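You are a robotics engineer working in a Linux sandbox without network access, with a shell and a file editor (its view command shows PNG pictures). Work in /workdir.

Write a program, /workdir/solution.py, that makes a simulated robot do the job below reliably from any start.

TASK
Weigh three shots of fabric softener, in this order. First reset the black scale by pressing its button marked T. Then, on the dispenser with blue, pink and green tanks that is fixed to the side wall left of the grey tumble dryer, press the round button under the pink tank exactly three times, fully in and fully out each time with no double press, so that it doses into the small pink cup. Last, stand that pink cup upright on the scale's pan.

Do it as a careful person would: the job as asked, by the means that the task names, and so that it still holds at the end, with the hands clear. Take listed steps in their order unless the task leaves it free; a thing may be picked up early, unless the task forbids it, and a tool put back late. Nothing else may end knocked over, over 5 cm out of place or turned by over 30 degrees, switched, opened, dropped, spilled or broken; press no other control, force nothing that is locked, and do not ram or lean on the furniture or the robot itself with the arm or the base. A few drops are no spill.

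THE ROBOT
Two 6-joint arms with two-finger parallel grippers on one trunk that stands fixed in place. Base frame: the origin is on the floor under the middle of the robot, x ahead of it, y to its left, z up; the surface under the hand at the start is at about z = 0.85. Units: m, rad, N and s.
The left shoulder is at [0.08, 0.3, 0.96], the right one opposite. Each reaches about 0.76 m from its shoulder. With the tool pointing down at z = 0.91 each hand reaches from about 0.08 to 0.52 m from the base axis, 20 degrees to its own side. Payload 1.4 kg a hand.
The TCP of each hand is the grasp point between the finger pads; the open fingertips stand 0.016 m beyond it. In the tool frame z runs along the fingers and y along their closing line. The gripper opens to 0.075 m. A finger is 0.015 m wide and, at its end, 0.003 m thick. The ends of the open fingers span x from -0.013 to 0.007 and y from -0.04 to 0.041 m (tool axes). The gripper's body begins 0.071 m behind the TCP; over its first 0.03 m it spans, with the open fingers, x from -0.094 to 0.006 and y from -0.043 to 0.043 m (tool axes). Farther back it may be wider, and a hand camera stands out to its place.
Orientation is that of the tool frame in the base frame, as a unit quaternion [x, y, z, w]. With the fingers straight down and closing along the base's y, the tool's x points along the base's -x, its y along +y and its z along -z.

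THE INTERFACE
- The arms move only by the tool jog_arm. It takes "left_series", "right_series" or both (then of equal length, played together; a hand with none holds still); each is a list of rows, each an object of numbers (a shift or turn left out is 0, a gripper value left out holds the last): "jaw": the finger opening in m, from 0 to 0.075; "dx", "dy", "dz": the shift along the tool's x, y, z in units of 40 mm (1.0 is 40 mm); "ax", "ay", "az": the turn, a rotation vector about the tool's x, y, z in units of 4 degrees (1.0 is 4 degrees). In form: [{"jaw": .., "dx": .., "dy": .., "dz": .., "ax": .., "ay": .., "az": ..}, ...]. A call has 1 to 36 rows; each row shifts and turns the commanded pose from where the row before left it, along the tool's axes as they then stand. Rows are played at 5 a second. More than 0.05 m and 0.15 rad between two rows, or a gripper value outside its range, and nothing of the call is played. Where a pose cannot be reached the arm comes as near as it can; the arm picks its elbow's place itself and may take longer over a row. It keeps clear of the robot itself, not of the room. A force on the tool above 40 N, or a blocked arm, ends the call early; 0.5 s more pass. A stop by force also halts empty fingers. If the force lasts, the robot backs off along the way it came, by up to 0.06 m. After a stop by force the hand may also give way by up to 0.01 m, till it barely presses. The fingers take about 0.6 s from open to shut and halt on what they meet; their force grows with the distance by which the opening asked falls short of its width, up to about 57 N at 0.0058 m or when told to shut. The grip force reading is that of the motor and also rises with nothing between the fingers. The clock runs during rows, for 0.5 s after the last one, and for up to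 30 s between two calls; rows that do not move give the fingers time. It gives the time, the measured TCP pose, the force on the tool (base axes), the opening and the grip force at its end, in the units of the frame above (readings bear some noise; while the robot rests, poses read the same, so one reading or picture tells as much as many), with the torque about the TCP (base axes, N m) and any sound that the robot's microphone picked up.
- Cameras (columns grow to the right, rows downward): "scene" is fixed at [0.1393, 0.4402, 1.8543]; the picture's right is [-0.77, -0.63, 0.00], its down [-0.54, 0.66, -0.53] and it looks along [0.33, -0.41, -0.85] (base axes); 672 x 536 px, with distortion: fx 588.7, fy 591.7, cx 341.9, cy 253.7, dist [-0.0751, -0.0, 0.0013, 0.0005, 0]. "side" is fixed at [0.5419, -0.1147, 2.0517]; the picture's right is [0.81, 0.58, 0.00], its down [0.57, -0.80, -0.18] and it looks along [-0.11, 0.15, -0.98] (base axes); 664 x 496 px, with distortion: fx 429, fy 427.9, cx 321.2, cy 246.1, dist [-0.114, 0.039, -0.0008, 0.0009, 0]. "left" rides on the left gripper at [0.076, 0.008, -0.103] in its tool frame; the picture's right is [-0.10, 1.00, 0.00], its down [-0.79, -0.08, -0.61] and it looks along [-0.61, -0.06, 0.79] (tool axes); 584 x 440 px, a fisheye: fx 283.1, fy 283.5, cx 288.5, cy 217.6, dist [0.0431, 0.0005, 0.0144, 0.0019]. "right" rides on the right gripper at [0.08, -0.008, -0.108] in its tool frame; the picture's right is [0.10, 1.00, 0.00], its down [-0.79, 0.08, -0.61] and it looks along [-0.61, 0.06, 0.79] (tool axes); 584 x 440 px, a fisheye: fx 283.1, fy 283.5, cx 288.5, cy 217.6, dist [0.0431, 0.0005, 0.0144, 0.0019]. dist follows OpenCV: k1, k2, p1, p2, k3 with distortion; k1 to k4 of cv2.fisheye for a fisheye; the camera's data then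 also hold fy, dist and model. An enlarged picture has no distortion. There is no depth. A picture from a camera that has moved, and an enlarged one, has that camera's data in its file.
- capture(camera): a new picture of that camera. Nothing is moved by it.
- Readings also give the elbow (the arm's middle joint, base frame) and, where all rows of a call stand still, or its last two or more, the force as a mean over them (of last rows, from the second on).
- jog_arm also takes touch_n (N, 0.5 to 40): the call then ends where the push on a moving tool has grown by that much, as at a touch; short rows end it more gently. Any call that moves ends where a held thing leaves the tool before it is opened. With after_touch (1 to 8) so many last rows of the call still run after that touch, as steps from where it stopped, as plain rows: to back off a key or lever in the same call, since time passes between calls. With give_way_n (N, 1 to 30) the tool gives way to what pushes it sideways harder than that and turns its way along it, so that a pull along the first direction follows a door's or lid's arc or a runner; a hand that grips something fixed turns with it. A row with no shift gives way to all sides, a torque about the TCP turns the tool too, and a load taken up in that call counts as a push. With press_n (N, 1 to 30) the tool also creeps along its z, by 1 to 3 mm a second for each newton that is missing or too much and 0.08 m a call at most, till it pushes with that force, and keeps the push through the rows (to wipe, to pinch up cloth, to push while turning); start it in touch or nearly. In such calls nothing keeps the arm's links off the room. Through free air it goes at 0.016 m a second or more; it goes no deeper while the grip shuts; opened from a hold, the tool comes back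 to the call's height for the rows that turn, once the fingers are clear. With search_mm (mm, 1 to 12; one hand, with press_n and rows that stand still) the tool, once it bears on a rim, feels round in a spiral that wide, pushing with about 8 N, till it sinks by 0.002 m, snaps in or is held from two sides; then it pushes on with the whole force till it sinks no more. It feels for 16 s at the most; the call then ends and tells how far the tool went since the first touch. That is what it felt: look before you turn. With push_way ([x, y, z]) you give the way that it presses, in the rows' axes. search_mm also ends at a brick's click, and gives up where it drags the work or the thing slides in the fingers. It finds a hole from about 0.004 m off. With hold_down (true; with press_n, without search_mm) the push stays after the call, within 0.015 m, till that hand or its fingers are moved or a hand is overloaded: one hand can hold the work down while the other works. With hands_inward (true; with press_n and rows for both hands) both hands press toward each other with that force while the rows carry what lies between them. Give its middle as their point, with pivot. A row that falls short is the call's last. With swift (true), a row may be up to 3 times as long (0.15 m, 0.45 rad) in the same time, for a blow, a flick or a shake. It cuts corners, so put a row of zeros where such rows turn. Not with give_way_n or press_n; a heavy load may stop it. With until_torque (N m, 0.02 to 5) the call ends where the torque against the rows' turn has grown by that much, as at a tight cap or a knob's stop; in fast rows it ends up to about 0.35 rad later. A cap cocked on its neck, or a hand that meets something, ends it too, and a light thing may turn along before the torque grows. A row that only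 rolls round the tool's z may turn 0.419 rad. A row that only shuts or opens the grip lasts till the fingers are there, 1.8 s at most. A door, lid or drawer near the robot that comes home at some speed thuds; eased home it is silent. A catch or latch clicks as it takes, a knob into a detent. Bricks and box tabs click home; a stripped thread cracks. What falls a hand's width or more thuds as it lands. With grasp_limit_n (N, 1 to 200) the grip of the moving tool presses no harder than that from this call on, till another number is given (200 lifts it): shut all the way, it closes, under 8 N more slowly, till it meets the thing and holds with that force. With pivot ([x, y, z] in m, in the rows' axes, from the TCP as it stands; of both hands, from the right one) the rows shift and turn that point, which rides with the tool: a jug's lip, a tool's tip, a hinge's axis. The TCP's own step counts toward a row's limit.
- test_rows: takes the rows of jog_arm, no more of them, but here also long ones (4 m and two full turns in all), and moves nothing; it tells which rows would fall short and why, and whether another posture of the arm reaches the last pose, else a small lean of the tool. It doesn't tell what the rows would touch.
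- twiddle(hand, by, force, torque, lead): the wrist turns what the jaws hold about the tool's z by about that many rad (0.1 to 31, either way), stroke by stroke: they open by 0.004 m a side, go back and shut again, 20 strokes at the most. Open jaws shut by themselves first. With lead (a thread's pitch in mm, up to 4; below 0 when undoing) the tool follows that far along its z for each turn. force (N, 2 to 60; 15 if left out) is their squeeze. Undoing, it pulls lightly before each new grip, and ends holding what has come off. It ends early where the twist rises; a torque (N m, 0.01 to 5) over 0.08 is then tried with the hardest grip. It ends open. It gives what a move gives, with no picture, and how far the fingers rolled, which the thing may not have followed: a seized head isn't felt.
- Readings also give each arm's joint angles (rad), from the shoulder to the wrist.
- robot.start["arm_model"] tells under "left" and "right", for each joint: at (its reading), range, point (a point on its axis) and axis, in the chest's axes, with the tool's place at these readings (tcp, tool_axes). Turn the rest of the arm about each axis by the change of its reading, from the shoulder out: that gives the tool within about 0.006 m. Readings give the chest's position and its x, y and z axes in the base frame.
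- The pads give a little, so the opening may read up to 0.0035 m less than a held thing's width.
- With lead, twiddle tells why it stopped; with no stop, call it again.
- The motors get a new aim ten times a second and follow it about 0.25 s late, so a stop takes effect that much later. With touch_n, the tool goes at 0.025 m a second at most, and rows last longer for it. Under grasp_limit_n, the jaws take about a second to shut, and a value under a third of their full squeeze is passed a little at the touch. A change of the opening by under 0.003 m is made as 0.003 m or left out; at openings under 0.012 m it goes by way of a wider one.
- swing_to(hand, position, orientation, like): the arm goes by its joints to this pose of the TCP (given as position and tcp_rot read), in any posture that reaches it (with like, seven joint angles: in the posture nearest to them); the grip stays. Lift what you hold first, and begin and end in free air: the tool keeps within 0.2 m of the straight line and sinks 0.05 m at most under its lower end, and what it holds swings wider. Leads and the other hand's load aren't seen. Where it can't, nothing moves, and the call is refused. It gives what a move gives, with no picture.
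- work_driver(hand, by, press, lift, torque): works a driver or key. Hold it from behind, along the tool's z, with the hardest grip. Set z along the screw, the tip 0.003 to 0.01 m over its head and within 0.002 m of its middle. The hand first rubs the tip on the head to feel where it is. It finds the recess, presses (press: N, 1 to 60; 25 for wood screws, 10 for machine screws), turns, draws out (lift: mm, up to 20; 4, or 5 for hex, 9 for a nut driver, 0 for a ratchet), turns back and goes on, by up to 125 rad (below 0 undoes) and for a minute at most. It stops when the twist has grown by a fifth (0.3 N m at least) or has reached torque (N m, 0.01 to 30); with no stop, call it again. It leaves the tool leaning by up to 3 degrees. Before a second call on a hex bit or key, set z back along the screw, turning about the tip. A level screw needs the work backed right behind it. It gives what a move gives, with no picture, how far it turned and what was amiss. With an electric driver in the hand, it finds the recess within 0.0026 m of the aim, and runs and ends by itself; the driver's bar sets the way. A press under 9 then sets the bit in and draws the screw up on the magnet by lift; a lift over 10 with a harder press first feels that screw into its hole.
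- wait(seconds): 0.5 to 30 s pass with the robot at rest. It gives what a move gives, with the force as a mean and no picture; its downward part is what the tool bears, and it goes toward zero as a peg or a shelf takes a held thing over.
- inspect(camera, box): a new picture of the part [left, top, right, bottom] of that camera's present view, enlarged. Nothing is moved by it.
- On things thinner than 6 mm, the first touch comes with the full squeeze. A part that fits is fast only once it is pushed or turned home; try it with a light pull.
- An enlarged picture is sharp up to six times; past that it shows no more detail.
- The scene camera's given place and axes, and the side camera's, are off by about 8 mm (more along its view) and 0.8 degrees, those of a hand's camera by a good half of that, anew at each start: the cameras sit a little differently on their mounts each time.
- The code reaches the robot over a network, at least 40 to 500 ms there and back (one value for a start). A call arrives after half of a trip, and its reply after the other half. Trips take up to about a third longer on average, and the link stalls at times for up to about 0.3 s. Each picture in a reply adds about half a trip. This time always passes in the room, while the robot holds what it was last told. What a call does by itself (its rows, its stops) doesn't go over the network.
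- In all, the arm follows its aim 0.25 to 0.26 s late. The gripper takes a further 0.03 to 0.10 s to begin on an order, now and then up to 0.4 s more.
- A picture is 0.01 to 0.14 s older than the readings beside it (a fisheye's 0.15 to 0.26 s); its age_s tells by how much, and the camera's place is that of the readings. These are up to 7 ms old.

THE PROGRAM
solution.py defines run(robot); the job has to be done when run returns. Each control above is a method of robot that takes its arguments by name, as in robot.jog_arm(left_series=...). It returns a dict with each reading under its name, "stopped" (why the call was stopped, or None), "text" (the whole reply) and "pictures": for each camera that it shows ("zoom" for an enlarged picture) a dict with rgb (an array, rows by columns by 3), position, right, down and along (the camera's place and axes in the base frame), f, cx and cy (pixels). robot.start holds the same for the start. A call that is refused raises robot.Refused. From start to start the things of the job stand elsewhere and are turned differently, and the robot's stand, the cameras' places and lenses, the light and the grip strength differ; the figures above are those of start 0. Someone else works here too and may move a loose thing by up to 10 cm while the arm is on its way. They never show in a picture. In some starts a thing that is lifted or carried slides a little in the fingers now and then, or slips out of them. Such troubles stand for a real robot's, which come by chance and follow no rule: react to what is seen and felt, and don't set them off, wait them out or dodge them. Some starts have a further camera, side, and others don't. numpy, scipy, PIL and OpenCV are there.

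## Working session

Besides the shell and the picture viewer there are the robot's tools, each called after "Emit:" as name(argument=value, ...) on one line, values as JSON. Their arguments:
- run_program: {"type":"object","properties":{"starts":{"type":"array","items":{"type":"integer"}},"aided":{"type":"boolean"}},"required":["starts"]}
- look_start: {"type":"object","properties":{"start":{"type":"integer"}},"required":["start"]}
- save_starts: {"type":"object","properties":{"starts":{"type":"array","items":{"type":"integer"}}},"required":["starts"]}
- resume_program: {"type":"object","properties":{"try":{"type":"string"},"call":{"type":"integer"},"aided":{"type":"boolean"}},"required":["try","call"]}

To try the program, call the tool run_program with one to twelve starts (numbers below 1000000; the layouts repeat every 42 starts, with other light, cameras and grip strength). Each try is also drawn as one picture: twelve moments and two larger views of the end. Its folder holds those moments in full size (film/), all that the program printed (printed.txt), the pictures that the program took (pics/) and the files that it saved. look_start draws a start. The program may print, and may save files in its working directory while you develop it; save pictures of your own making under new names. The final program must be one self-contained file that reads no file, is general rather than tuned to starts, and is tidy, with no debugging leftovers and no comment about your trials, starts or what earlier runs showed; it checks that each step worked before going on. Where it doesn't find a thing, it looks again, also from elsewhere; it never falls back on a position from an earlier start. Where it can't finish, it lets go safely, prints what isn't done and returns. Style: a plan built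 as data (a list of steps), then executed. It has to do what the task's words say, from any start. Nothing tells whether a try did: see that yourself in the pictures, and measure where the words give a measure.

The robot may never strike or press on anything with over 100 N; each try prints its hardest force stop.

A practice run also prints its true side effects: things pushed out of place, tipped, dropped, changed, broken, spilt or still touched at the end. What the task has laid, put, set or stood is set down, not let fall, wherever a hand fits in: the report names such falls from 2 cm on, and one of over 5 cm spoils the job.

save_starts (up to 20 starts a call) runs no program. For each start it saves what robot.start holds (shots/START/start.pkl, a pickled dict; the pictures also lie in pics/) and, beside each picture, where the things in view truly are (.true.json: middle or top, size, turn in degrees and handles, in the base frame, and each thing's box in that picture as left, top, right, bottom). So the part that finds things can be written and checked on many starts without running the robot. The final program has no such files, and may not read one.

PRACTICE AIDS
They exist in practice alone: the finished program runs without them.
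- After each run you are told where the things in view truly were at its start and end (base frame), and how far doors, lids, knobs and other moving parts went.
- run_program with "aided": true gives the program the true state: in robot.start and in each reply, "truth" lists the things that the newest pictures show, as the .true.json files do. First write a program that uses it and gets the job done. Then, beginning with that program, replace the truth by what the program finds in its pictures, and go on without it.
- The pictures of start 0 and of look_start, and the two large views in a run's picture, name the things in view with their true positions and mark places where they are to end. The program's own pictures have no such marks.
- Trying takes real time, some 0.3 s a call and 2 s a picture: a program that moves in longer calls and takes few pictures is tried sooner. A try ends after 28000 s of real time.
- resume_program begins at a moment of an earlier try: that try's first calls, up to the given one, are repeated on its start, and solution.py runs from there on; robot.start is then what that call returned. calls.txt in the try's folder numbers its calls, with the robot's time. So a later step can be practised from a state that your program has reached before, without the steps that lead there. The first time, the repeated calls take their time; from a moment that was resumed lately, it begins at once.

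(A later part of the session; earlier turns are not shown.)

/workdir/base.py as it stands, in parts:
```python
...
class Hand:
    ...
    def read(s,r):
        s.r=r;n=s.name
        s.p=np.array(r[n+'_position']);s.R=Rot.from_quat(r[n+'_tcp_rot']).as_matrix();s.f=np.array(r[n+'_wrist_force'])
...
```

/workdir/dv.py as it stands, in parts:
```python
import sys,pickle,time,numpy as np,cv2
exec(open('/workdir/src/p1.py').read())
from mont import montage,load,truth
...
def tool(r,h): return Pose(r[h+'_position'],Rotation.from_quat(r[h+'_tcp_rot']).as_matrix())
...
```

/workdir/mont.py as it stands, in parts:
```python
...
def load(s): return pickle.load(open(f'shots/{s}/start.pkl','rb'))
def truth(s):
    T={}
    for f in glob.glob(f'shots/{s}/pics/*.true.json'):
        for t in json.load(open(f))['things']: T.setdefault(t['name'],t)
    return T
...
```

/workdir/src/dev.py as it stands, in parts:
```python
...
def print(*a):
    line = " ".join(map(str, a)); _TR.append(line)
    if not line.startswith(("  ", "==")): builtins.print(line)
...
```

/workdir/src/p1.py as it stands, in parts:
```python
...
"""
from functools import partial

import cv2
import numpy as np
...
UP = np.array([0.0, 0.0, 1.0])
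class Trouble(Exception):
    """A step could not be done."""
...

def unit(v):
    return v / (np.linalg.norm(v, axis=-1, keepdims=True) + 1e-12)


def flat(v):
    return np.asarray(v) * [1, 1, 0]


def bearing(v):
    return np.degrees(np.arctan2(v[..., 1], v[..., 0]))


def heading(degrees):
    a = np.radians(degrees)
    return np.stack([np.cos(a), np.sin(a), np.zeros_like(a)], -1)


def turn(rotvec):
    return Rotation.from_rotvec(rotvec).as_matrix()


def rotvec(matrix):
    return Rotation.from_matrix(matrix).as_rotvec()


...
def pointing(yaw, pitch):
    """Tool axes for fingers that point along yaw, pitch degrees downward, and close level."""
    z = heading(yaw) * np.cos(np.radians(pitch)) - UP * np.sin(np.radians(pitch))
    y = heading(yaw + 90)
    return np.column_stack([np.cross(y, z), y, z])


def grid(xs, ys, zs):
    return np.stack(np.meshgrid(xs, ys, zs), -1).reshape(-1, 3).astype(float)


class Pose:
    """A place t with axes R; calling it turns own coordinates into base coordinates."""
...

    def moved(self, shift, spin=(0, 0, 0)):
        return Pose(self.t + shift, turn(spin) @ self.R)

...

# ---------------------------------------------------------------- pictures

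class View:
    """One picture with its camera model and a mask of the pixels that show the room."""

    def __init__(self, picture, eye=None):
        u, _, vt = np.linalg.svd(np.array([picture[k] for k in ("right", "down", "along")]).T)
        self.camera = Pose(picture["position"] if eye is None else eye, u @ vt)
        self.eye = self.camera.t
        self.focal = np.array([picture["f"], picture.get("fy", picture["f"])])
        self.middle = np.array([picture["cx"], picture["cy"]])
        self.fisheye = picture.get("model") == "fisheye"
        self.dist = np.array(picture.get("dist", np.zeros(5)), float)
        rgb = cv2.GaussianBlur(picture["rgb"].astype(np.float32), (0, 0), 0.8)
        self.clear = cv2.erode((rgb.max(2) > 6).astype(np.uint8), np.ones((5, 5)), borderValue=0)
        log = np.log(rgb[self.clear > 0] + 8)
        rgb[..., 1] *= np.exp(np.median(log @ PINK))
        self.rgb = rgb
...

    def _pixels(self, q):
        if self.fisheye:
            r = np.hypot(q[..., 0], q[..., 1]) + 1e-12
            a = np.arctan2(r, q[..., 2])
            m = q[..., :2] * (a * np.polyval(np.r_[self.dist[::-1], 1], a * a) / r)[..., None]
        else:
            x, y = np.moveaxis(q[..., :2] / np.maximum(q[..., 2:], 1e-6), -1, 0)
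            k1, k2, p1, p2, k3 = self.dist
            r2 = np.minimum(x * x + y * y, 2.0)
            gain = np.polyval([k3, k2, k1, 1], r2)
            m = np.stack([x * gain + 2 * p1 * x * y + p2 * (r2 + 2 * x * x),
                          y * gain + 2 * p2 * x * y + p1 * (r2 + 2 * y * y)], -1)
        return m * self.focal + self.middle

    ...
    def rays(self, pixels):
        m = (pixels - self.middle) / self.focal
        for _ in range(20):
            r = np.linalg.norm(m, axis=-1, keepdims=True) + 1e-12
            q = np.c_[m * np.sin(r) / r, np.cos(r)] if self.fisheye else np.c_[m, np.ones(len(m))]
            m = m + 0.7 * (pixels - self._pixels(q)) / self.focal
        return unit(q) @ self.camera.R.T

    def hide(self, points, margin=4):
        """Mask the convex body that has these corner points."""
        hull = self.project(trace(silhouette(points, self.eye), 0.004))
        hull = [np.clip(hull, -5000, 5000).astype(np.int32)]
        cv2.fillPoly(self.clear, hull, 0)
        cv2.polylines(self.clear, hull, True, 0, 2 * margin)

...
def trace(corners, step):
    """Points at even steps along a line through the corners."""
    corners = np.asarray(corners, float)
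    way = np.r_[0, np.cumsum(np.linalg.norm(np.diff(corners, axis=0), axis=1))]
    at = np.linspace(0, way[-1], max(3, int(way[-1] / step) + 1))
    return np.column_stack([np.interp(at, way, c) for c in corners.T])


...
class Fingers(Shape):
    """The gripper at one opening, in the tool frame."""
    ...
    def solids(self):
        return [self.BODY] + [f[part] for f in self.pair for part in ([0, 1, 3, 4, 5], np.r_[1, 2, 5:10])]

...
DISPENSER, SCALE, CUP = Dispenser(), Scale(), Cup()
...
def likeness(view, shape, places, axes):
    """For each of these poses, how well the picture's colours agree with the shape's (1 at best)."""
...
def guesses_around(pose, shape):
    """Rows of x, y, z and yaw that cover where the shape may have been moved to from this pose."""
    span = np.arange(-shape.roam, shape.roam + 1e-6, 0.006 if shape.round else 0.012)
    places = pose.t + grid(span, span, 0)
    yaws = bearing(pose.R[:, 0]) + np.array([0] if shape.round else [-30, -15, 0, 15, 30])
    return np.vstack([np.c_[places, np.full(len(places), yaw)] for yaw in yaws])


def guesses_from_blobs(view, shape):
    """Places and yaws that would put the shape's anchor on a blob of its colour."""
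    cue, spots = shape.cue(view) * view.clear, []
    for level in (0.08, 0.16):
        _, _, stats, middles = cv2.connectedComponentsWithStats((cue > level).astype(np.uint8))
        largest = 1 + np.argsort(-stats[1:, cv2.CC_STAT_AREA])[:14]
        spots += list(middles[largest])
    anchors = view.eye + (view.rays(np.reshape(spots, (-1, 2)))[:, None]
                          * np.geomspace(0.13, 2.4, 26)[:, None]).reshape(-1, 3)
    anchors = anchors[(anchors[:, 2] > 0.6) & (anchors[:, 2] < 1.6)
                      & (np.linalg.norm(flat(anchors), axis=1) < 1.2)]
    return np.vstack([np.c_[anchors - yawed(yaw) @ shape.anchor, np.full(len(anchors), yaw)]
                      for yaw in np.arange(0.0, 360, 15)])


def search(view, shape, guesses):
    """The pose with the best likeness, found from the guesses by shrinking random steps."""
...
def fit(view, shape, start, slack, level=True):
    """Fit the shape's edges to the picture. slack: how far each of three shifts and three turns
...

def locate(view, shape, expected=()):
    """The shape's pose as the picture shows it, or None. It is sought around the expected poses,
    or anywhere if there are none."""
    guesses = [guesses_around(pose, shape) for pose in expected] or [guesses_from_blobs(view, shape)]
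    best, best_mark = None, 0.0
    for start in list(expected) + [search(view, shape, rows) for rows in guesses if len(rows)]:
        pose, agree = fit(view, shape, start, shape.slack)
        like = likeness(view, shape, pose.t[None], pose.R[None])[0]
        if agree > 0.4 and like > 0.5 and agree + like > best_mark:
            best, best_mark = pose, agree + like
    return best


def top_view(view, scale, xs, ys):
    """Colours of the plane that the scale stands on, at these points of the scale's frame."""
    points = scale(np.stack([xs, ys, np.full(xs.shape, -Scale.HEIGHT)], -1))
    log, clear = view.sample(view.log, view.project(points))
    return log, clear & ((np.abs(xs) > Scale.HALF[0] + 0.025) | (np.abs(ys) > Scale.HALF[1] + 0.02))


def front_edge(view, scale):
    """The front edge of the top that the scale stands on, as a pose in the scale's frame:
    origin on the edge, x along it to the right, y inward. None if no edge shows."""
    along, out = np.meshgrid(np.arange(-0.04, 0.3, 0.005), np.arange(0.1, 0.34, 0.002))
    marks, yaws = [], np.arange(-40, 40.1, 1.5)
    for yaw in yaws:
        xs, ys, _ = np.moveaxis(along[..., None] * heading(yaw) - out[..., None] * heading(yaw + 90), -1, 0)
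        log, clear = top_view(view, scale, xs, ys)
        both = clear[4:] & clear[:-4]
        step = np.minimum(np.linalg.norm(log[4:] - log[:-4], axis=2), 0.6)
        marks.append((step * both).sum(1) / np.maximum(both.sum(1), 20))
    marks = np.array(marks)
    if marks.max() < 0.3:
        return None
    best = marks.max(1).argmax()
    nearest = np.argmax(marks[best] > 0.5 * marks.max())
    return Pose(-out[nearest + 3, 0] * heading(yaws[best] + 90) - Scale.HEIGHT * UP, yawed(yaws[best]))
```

```bash
cd /workdir && cp -r src src_v1 && python3 - <<'E'
s=open('src/p1.py').read()
s=s.replace('from functools import partial\n\n','')
a=s.index('    def moved(self, shift'); b=s.index('# ---------------------------------------------------------------- pictures')
s=s[:a]+'''    def __matmul__(self, other):
        return Pose(self(other.t), self.R @ other.R)

    def inverse(self):
        return Pose(-self.t @ self.R, self.R.T)

    def moved(self, shift, spin=(0, 0, 0)):
        return Pose(self.t + shift, turn(spin) @ self.R)

    def lean(self):
        """The rotation vector that takes the vertical to this pose's z axis."""
        return np.cross(UP, self.R[:, 2])


def upright(place):
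    return Pose(place, np.eye(3))


'''+s[b:]
s=s.replace('''class View:
    """One picture with its camera model and a mask of the pixels that show the room."""

    def __init__(self, picture, eye=None):
        u, _, vt = np.linalg.svd(np.array([picture[k] for k in ("right", "down", "along")]).T)
        self.camera = Pose(picture["position"] if eye is None else eye, u @ vt)
        self.eye = self.camera.t
''','''def camera_of(picture):
    u, _, vt = np.linalg.svd(np.array([picture[k] for k in ("right", "down", "along")]).T)
    return Pose(picture["position"], u @ vt)


class View:
    """One picture with its camera model and a mask of the pixels that show the room."""

    def __init__(self, picture, camera):
        self.camera = camera
''')
s=s.replace('''    def _pixels(self, q):''','''    @property
    def eye(self):
        return self.camera.t

    def _pixels(self, q):''')
a=s.index('def locate('); b=s.index('def top_view')
s=s[:a]+'''def rough_poses(view, shape, expected):
    """Poses to fit from: the expected one, the likeliest around it, the likeliest anywhere."""
    if expected:
        yield expected
        yield search(view, shape, guesses_around(expected, shape))
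    if not shape.round and len(guesses := guesses_from_blobs(view, shape)):
        yield search(view, shape, guesses)


def locate(view, shape, expected=None):
    """The shape's pose as the picture shows it, or None."""
    best, best_mark = None, 0.0
    for start in rough_poses(view, shape, expected):
        pose, agree = fit(view, shape, start, shape.slack)
        like = likeness(view, shape, pose.t[None], pose.R[None])[0]
        if agree > 0.5 and like > 0.45 and agree + like > best_mark:
            best, best_mark = pose, agree + like
        if best_mark > 1.6:
            break
    return best


'''+s[b:]
open('src/p1.py','w').write(s)
E
cat > src/p2.py <<'E'


# ---------------------------------------------------------------- arms

OPEN = 0.075
GRIP_FORCE = 12


class Arm:
    """One arm with its gripper and camera.

    tool is where the hand is and aim where it is told to be. Both take in the skew: the turn
    between the hand as the motors read it and as its pictures of level things show it.
    """

    def __init__(self, robot, side):
        self.robot, self.side = robot, side
        self.model = {key: np.array(value, float) for key, value in robot.start["arm_model"][side].items()}
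        self.chest = Pose(robot.start["chest position"], np.transpose(robot.start["chest axes"]))
        self.base = flat(self.chest(self.model["point"][0]))
        self.skew = np.eye(3)
        self._read(robot.start)
        self.aim = self.tool
        self.mount = self.tool.inverse() @ camera_of(robot.start["pictures"][side])
        self.held = None  # the held cup's pose in the tool frame
        self.trail = []   # the aims since the cup was lifted

    def _read(self, reply):
        self.tool = Pose(reply[self.side + "_position"],
                         Rotation.from_quat(reply[self.side + "_tcp_rot"]).as_matrix() @ self.skew)
        self.gap = reply[self.side + "_finger_gap"]

    def azimuth(self, point):
        return float(bearing(point - self.base))

    def around(self, azimuth, radius, height, pitch):
        """A tool pose given in cylinder coordinates about the arm's first joint."""
        return Pose(self.base + radius * heading(azimuth) + height * UP, pointing(azimuth, pitch))

    def _tool_at(self, angles):
        tcp, axes = self.model["tcp"], self.model["tool_axes"].T
        spins = turn(unit(self.model["axis"]) * (angles - self.model["at"])[:, None])
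        for spin, point in zip(spins[::-1], self.model["point"][::-1]):
            tcp, axes = point + spin @ (tcp - point), spin @ axes
        return self.chest @ Pose(tcp, axes @ self.skew)

    def reaches(self, *poses):
        """Whether the arm gets to all these poses with something to spare at each joint."""
        low, high = self.model["range"].T
        free = high - low > 0.5
        bounds = low[free] + 0.06, high[free] - 0.06
        angles = self.model["at"].copy()

        def error(x, pose):
            angles[free] = x
            at = self._tool_at(angles)
            return np.r_[at.t - pose.t, 0.2 * rotvec(at.R @ pose.R.T)]

        return all(length(least_squares(error, np.clip(angles[free], *bounds), bounds=bounds,
                                        max_nfev=40, args=[pose]).fun) < 0.001 for pose in poses)

    def first_reached(self, routes, what):
        for route in routes:
            if self.reaches(*route):
                return route
        raise Trouble(f"the {self.side} arm does not reach {what}")

    def grips(self):
        """Whether the fingers stand a cup's width apart."""
        return 0.045 < self.gap < 0.066

    def _play(self, rows, **options):
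        """Play rows; gives whether a click was heard."""
        reply = self.robot.jog_arm(**{self.side + "_series": rows}, **options)
        self._read(reply)
        if reply["stopped"] or "short by" in reply["text"]:
            self.aim = self.tool
            raise Trouble(f"the {self.side} arm stopped ({reply['stopped'] or 'out of reach'})")
        return "click" in reply["text"]

    def command(self, aim, pace=0.03, rest=0):
        """Lead the aim along a straight line, pace metres a row, then rest for so many rows.
        Gives whether a click was heard."""
        first, last = self.aim.R @ self.skew.T, aim.R @ self.skew.T
        shift, spin = aim.t - self.aim.t, rotvec(first.T @ last)
        count = int(max(1, np.ceil(length(shift) / pace), np.ceil(length(spin) / 0.11)))
        rows = []
        for k in range(count):
            values = np.r_[shift @ first @ turn(spin * k / count) / 0.04, np.degrees(spin) / 4] / count
            rows.append(dict(zip(("dx", "dy", "dz", "ax", "ay", "az"), values.tolist())))
        rows += [{}] * rest
        self.aim = aim
        clicks = [self._play(rows[k:k + 36]) for k in range(0, len(rows), 36)]
        if self.held and not self.grips():
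            raise Trouble(f"the cup left the {self.side} hand")
        return any(clicks)

    def go(self, pose, pace=0.03):
        self.command(pose, pace, rest=1)
        if self.held:
            self.trail.append(pose)

    def settle(self, pose, pace=0.02, within=0.003):
        """Go to a pose, and make up for the joints' sag and friction by the readings."""
        self.go(pose, pace)
        for _ in range(4):
            if length(pose.t - self.tool.t) > within:
                self.command(self.aim.moved(pose.t - self.tool.t), pace, rest=1)
        if length(pose.t - self.tool.t) > 0.012:
            raise Trouble(f"the {self.side} hand does not get where it should")

    def withdraw(self):
        back = self.aim.moved(-0.08 * self.aim.R[:, 2] + 0.01 * UP)
        if self.reaches(back):
            self.go(back, 0.015)

    def jaws(self, gap):
        if abs(gap - self.gap) > 0.003:
            self._play([{"jaw": gap}], grasp_limit_n=GRIP_FORCE)

    def _picture(self):
        return View(self.robot.capture(camera=self.side)["pictures"][self.side], self.tool @ self.mount)

    def look(self, with_cup=False):
        """A picture from the hand, less the gripper and what it holds."""
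        view = self._picture()
        for solid in Fingers(self.gap).solids():
            view.hide(self.tool(solid))
        if self.held and not with_cup:
            view.hide(self.tool(self.held(CUP.body)), 10)
        return view

    def level(self, view, pose):
        """Correct the skew and the view by the lean that a level thing shows; gives its level pose."""
        in_tool = self.tool.inverse() @ pose
        change = self.tool.R.T @ turn(-pose.lean()) @ self.tool.R
        self.skew = self.skew @ change
        self.tool, self.aim = (Pose(p.t, p.R @ change) for p in (self.tool, self.aim))
        view.camera = self.tool @ self.mount
        return self.tool @ in_tool

    def calibrate(self):
        """Tell where the camera sits from how it sees the open fingers; gives whether that worked."""
        self.jaws(OPEN)
        view, fingers, slack = self._picture(), Fingers(self.gap), [0.01] * 3 + [0.0005] * 3
        fits = [fit(view, fingers, self.tool @ upright(shift), slack, level=False)
                for shift in grid([-0.007, 0, 0.007], [-0.005, 0, 0.005], 0)]
        pose, agree = max(fits, key=lambda found: found[1])
        if agree > 0.75:
            self.mount = pose.inverse() @ view.camera
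        return agree > 0.75
E
python3 - <<'E'
s=open('/workdir/src/p1.py').read()
s=s.replace('''def unit(v):''','''def length(v):
    return np.linalg.norm(v, axis=-1)


def unit(v):''').replace("v / (np.linalg.norm(v, axis=-1, keepdims=True) + 1e-12)","v / (length(v)[..., None] + 1e-12)")
s=s.replace("np.linalg.norm(np.diff(corners, axis=0), axis=1)","length(np.diff(corners, axis=0))").replace("np.linalg.norm(flat(anchors), axis=1)","length(flat(anchors))").replace("np.linalg.norm(log[4:] - log[:-4], axis=2)","length(log[4:] - log[:-4])").replace("np.linalg.norm(m, axis=-1, keepdims=True)","length(m)[:, None]")
open('/workdir/src/p1.py','w').write(s)
E
grep -h "pink cup" runs/008_start{3,15,21}/trace.txt | awk '$2>="v16"' | cut -c1-150 | grep "yaw 90.0\|yaw -" | tail -24; cat k1.py
```

```text
      fit v7 the pink cup agree 0.88 like 0.96 t [0.5735 0.3138 1.0019] lean [-1.8 -2. ] yaw 90.0 moved [ 0. -5.  7.] err [ 3. -3.  2.]
      fit v9 the pink cup agree 0.88 like 0.96 t [0.5747 0.3109 1.0011] lean [-2.  -2.6] yaw 90.0 moved [ 2. -4. -1.] err [ 4. -6.  1.]
      fit v16 the pink cup agree 0.78 like 0.82 t [0.5702 0.3162 1.0005] lean [-1.  -0.9] yaw 90.0 moved [ 0.  0. -0.] err [-1. -1.  1.]
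      fit v17 the pink cup agree 0.92 like 0.95 t [ 0.3788 -0.21    0.8986] lean [-0.9  2. ] yaw -3.9 moved [-1. -2.  2.] err [-8. -4. 10.]
      fit v18 the pink cup agree 1.00 like 0.97 t [ 0.4468 -0.3001  0.8491] lean [ 1.5 -1. ] yaw 90.0 moved [  5.  16. -13.] err [-4.  9. -1.]
      fit v19 the pink cup agree 1.00 like 0.97 t [ 0.4494 -0.3058  0.8456] lean [0.9 0.2] yaw 90.0 moved [ 3. -5. -3.] err [-2.  3. -4.]
      fit v20 the pink cup agree 0.99 like 0.97 t [ 0.4496 -0.3092  0.8467] lean [1.3 0.2] yaw 90.0 moved [ 0. -3.  1.] err [-1. -0. -3.]
      fit v24 the pink cup agree 1.00 like 0.96 t [ 0.6588 -0.2525  0.8679] lean [ 1.7 -0.9] yaw 90.0 moved [-5.  8.  2.] err [-4.  4. -0.]
      fit v7 the pink cup agree 0.91 like 0.97 t [0.6015 0.4262 1.0007] lean [ 0.  -0.8] yaw 90.0 moved [ 1. -4.  1.] err [-6.  3.  1.]
      fit v9 the pink cup agree 0.90 like 0.97 t [0.6019 0.4239 1.0013] lean [ 0.3 -0.8] yaw 90.0 moved [ 1. -2.  1.] err [-5.  1.  1.]
      fit v16 the pink cup agree 0.81 like 0.60 t [0.6062 0.4157 0.9945] lean [-0.2 -0.3] yaw 90.0 moved [ 5. -5. -0.] err [-1. -9. -6.]
      fit v18 the pink cup agree 0.97 like 0.97 t [ 0.4829 -0.1798  0.8649] lean [-0.5 -1.7] yaw 90.0 moved [ 4. 17. 14.] err [ 3.  8. 15.]
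      fit v19 the pink cup agree 0.99 like 0.96 t [ 0.4807 -0.1833  0.8655] lean [-1.4 -3.2] yaw 90.0 moved [-1. -4.  1.] err [ 1.  5. 15.]
      fit v9 the pink cup agree 0.81 like 0.97 t [0.5333 0.2784 1.0062] lean [-0.9 -1.2] yaw 90.0 moved [-0. -3.  5.] err [-3. -3.  6.]
      fit v16 the pink cup agree 0.81 like 0.97 t [0.5338 0.2764 1.0059] lean [-0.5 -1.5] yaw 90.0 moved [-0. -1.  0.] err [-2. -5.  6.]
      fit v17 the pink cup agree 1.00 like 0.95 t [0.5293 0.279  1.0032] lean [-0.3 -0.6] yaw 90.0 moved [-4.  2. -3.] err [-7. -2.  3.]
      fit v18 the pink cup agree 0.80 like 0.89 t [0.5292 0.2775 1.0022] lean [-0.3 -0.6] yaw 90.0 moved [-0. -2. -1.] err [-7. -4.  2.]
      fit v19 the pink cup agree 0.98 like 0.95 t [ 0.365  -0.2204  0.9011] lean [-0.7  0.5] yaw -6.4 moved [ 0. -2.  4.] err [-5. -3. 12.]
      fit v20 the pink cup agree 1.00 like 0.97 t [ 0.4256 -0.3227  0.8464] lean [-0.5 -0.8] yaw 90.0 moved [ -1.   4. -17.] err [-7. -4. -4.]
      fit v21 the pink cup agree 1.00 like 0.97 t [ 0.4318 -0.3227  0.8428] lean [-0.1  0.8] yaw 90.0 moved [ 7. -0. -4.] err [-1. -4. -7.]
      fit v22 the pink cup agree 0.97 like 0.97 t [ 0.4339 -0.3198  0.844 ] lean [0.2 0.8] yaw 90.0 moved [2. 3. 1.] err [ 1. -1. -6.]
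      fit v26 the pink cup agree 1.00 like 0.98 t [ 0.621  -0.2945  0.8633] lean [-0.5 -0.9] yaw 90.0 moved [-8. -6.  2.] err [-6. -6. -5.]
from dv import *
exec(open('src/p2.py').read())
class Rb: pass
for s in (0,15,19,21,31):
    rb=Rb();rb.start=load(s);T=truth(s)
    L=Arm(rb,'left');R=Arm(rb,'right')
    b=np.array(T['softener dispenser button']['handles'][0]);t=np.array(T['powder scale tare button']['handles'][0]);pan=np.array(T['powder scale pan']['top']);c=np.array(T['softener cup']['centre'])
    V=heading(45.);U=heading(-45.)
    print('start',s,L.base,R.base,R.azimuth(R.tool.t),bearing(R.tool.R[:,1]),L.azimuth(L.tool.t),bearing(L.tool.R[:,1]))
    t0=time.time()
    for p in (35,30,25,20):
        print(' press',p,[y for y in (45,35,25,15,5) if L.reaches(*[Pose(b+V*k+UP*u-pointing(y,p)@Fingers.TIP,pointing(y,p)) for k,u in ((-0.10,0.02),(-0.03,0),(0.03,0))])])
    for p in (10,5,0):
        print(' grip',p,[y for y in (45,35,25,15) if L.reaches(*[Pose(c+heading(y*1.)*k+UP*u,pointing(y,p+q)) for k,u,q in ((-0.10,0.08,15),(-0.12,0.02,0),(0.01,0,0))])])
    for p in (10,5,0):
        ok=[]
        for v in (0.15,0.17,0.19,0.21,0.23,0.25,0.27,0.29):
            st=pan-U*0.115-V*v;st[2]=0.885;a=L.azimuth(st)
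            if L.reaches(Pose(st+0.012*heading(a),pointing(a,p)),Pose(st+UP*0.06-0.1*heading(a),pointing(a,p))): ok.append(v)
        print(' stage',p,ok)
    a=R.azimuth(t);print(' T',[p for p in (75,70,65,60,55,50,45,40) if R.reaches(Pose(t+UP*0.1,pointing(a,p)),Pose(t+0.01*heading(a),pointing(a,p)))])
    a=R.azimuth(pan)
    for k in (-0.03,0,0.05,0.1):
        print(' pan',k,[p for p in (55,50,45,40,35,30) if R.reaches(Pose(pan+UP*0.07+(k+0.01)*heading(a),pointing(a,p)))])
    st=pan-U*0.115-V*0.19;st[2]=0.888;a=R.azimuth(st)
    print(' Rgrip',a,[p for p in (55,50,45,40,35,30) if R.reaches(Pose(st-0.08*pointing(a,p)[:,2]+UP*.07,pointing(a,p+15)),Pose(st-0.07*pointing(a,p)[:,2],pointing(a,p)),Pose(st,pointing(a,p)))],time.time()-t0)
for r in (0.16,0.2,0.25,0.3,0.35):
    print(r,{z:[p for p in range(0,91,10) if L.reaches(L.around(-15,r,z,p))] for z in (0.9,1.0,1.1,1.2)})
```

```bash
cd /workdir && cat > k2.py <<'E'
from dv import *
exec(open('src/p2.py').read())
class Rb: pass
seen={}
for s in range(32):
    T=truth(s); b=np.array(T['softener dispenser button']['handles'][0]); sc=np.array(T['powder scale pan']['top']); c=np.array(T['softener cup']['centre'])
    seen.setdefault(tuple(np.round(np.r_[b[:2],sc[:2],c[:2]],2)),[]).append(s)
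for k,v in seen.items(): print(np.array(k),v)
for v in seen.values():
    s=v[0]
    rb=Rb();rb.start=load(s);T=truth(s)
    L=Arm(rb,'left');R=Arm(rb,'right')
    pan=np.array(T['powder scale pan']['top']);c=np.array(T['softener cup']['centre'])+UP*.012
    V=heading(45.);U=heading(-45.)
    print('start',s)
    for p in (6,15,25):
        g=[y for y in (45,37,30,23) if L.reaches(*[Pose(c+pointing(y,p)[:,2]*k+UP*u,pointing(y,p)) for k,u in ((-0.065,0),(0.01,0),(-.12,.015))])]
        ok=[]
        for v in (0.15,0.17,0.19,0.21,0.23,0.25,0.27,0.29):
            st=pan-U*0.115-V*v;st[2]=0.892;a=L.azimuth(st)
            if L.reaches(Pose(st+0.012*heading(a),pointing(a,p)),Pose(st+UP*0.06-0.12*heading(a),pointing(a,p))): ok.append(v)
        print('  pitch',p,'tray',g,'stage',ok)
E
python3 k2.py
```

```text
[ 0.56  0.3   0.66 -0.26  0.57  0.32] [0, 1, 2, 3, 4, 5, 6, 7, 8, 9, 10, 11, 12, 13, 14, 16, 17, 18, 20, 22, 23, 24, 25, 27, 28, 29, 30]
[ 0.59  0.41  0.69 -0.15  0.61  0.42] [15]
[ 0.59  0.34  0.69 -0.22  0.61  0.35] [19]
[ 0.52  0.27  0.62 -0.3   0.54  0.28] [21, 26]
[ 0.48  0.23  0.58 -0.33  0.5   0.25] [31]
start 0
  pitch 6 tray [45, 37, 30, 23] stage [0.15, 0.17, 0.19, 0.21, 0.23, 0.25, 0.27, 0.29]
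  pitch 15 tray [45, 37, 30, 23] stage [0.15, 0.17, 0.19, 0.21, 0.23, 0.25]
  pitch 25 tray [45, 37, 30, 23] stage [0.15, 0.17]
start 15
  pitch 6 tray [45, 37, 30, 23] stage [0.15, 0.17, 0.19, 0.21, 0.23, 0.25, 0.27, 0.29]
  pitch 15 tray [45, 37, 30, 23] stage [0.15, 0.17, 0.19, 0.21, 0.23, 0.25, 0.27, 0.29]
  pitch 25 tray [45, 37, 30, 23] stage [0.15, 0.17, 0.19, 0.21, 0.23, 0.25, 0.27, 0.29]
start 19
  pitch 6 tray [45, 37, 30, 23] stage [0.15, 0.17, 0.19, 0.21, 0.23, 0.25, 0.27, 0.29]
  pitch 15 tray [45, 37, 30, 23] stage [0.15, 0.17, 0.19, 0.21, 0.23, 0.25, 0.27, 0.29]
  pitch 25 tray [45, 37, 30, 23] stage [0.15, 0.17, 0.19, 0.21]
start 21
  pitch 6 tray [45, 37, 30, 23] stage [0.15, 0.17, 0.19, 0.21, 0.23, 0.25]
  pitch 15 tray [45, 37, 30, 23] stage [0.15, 0.17, 0.19, 0.21]
  pitch 25 tray [45, 37, 30, 23] stage []
start 31
  pitch 6 tray [45, 37, 30, 23] stage [0.15, 0.17, 0.19, 0.21]
  pitch 15 tray [45, 37, 30, 23] stage [0.15]
  pitch 25 tray [45, 37, 30, 23] stage []
```

```bash
cd /workdir && wc -l src/*.py && grep -n "def upright\|def camera_of\|def rough_poses\|def length\|def level" src/p1.py src/p2.py && diff <(cat src/p3.py) <(cat src_v1/p3.py) && echo "p3 unchanged"
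```

```text
   79 src/dev.py
  504 src/p1.py
  151 src/p2.py
  341 src/p3.py
 1075 total
src/p1.py:20:def length(v):
src/p1.py:90:def upright(place):
src/p1.py:96:def camera_of(picture):
src/p1.py:459:def rough_poses(view, shape, expected):
src/p2.py:133:    def level(self, view, pose):
p3 unchanged
```

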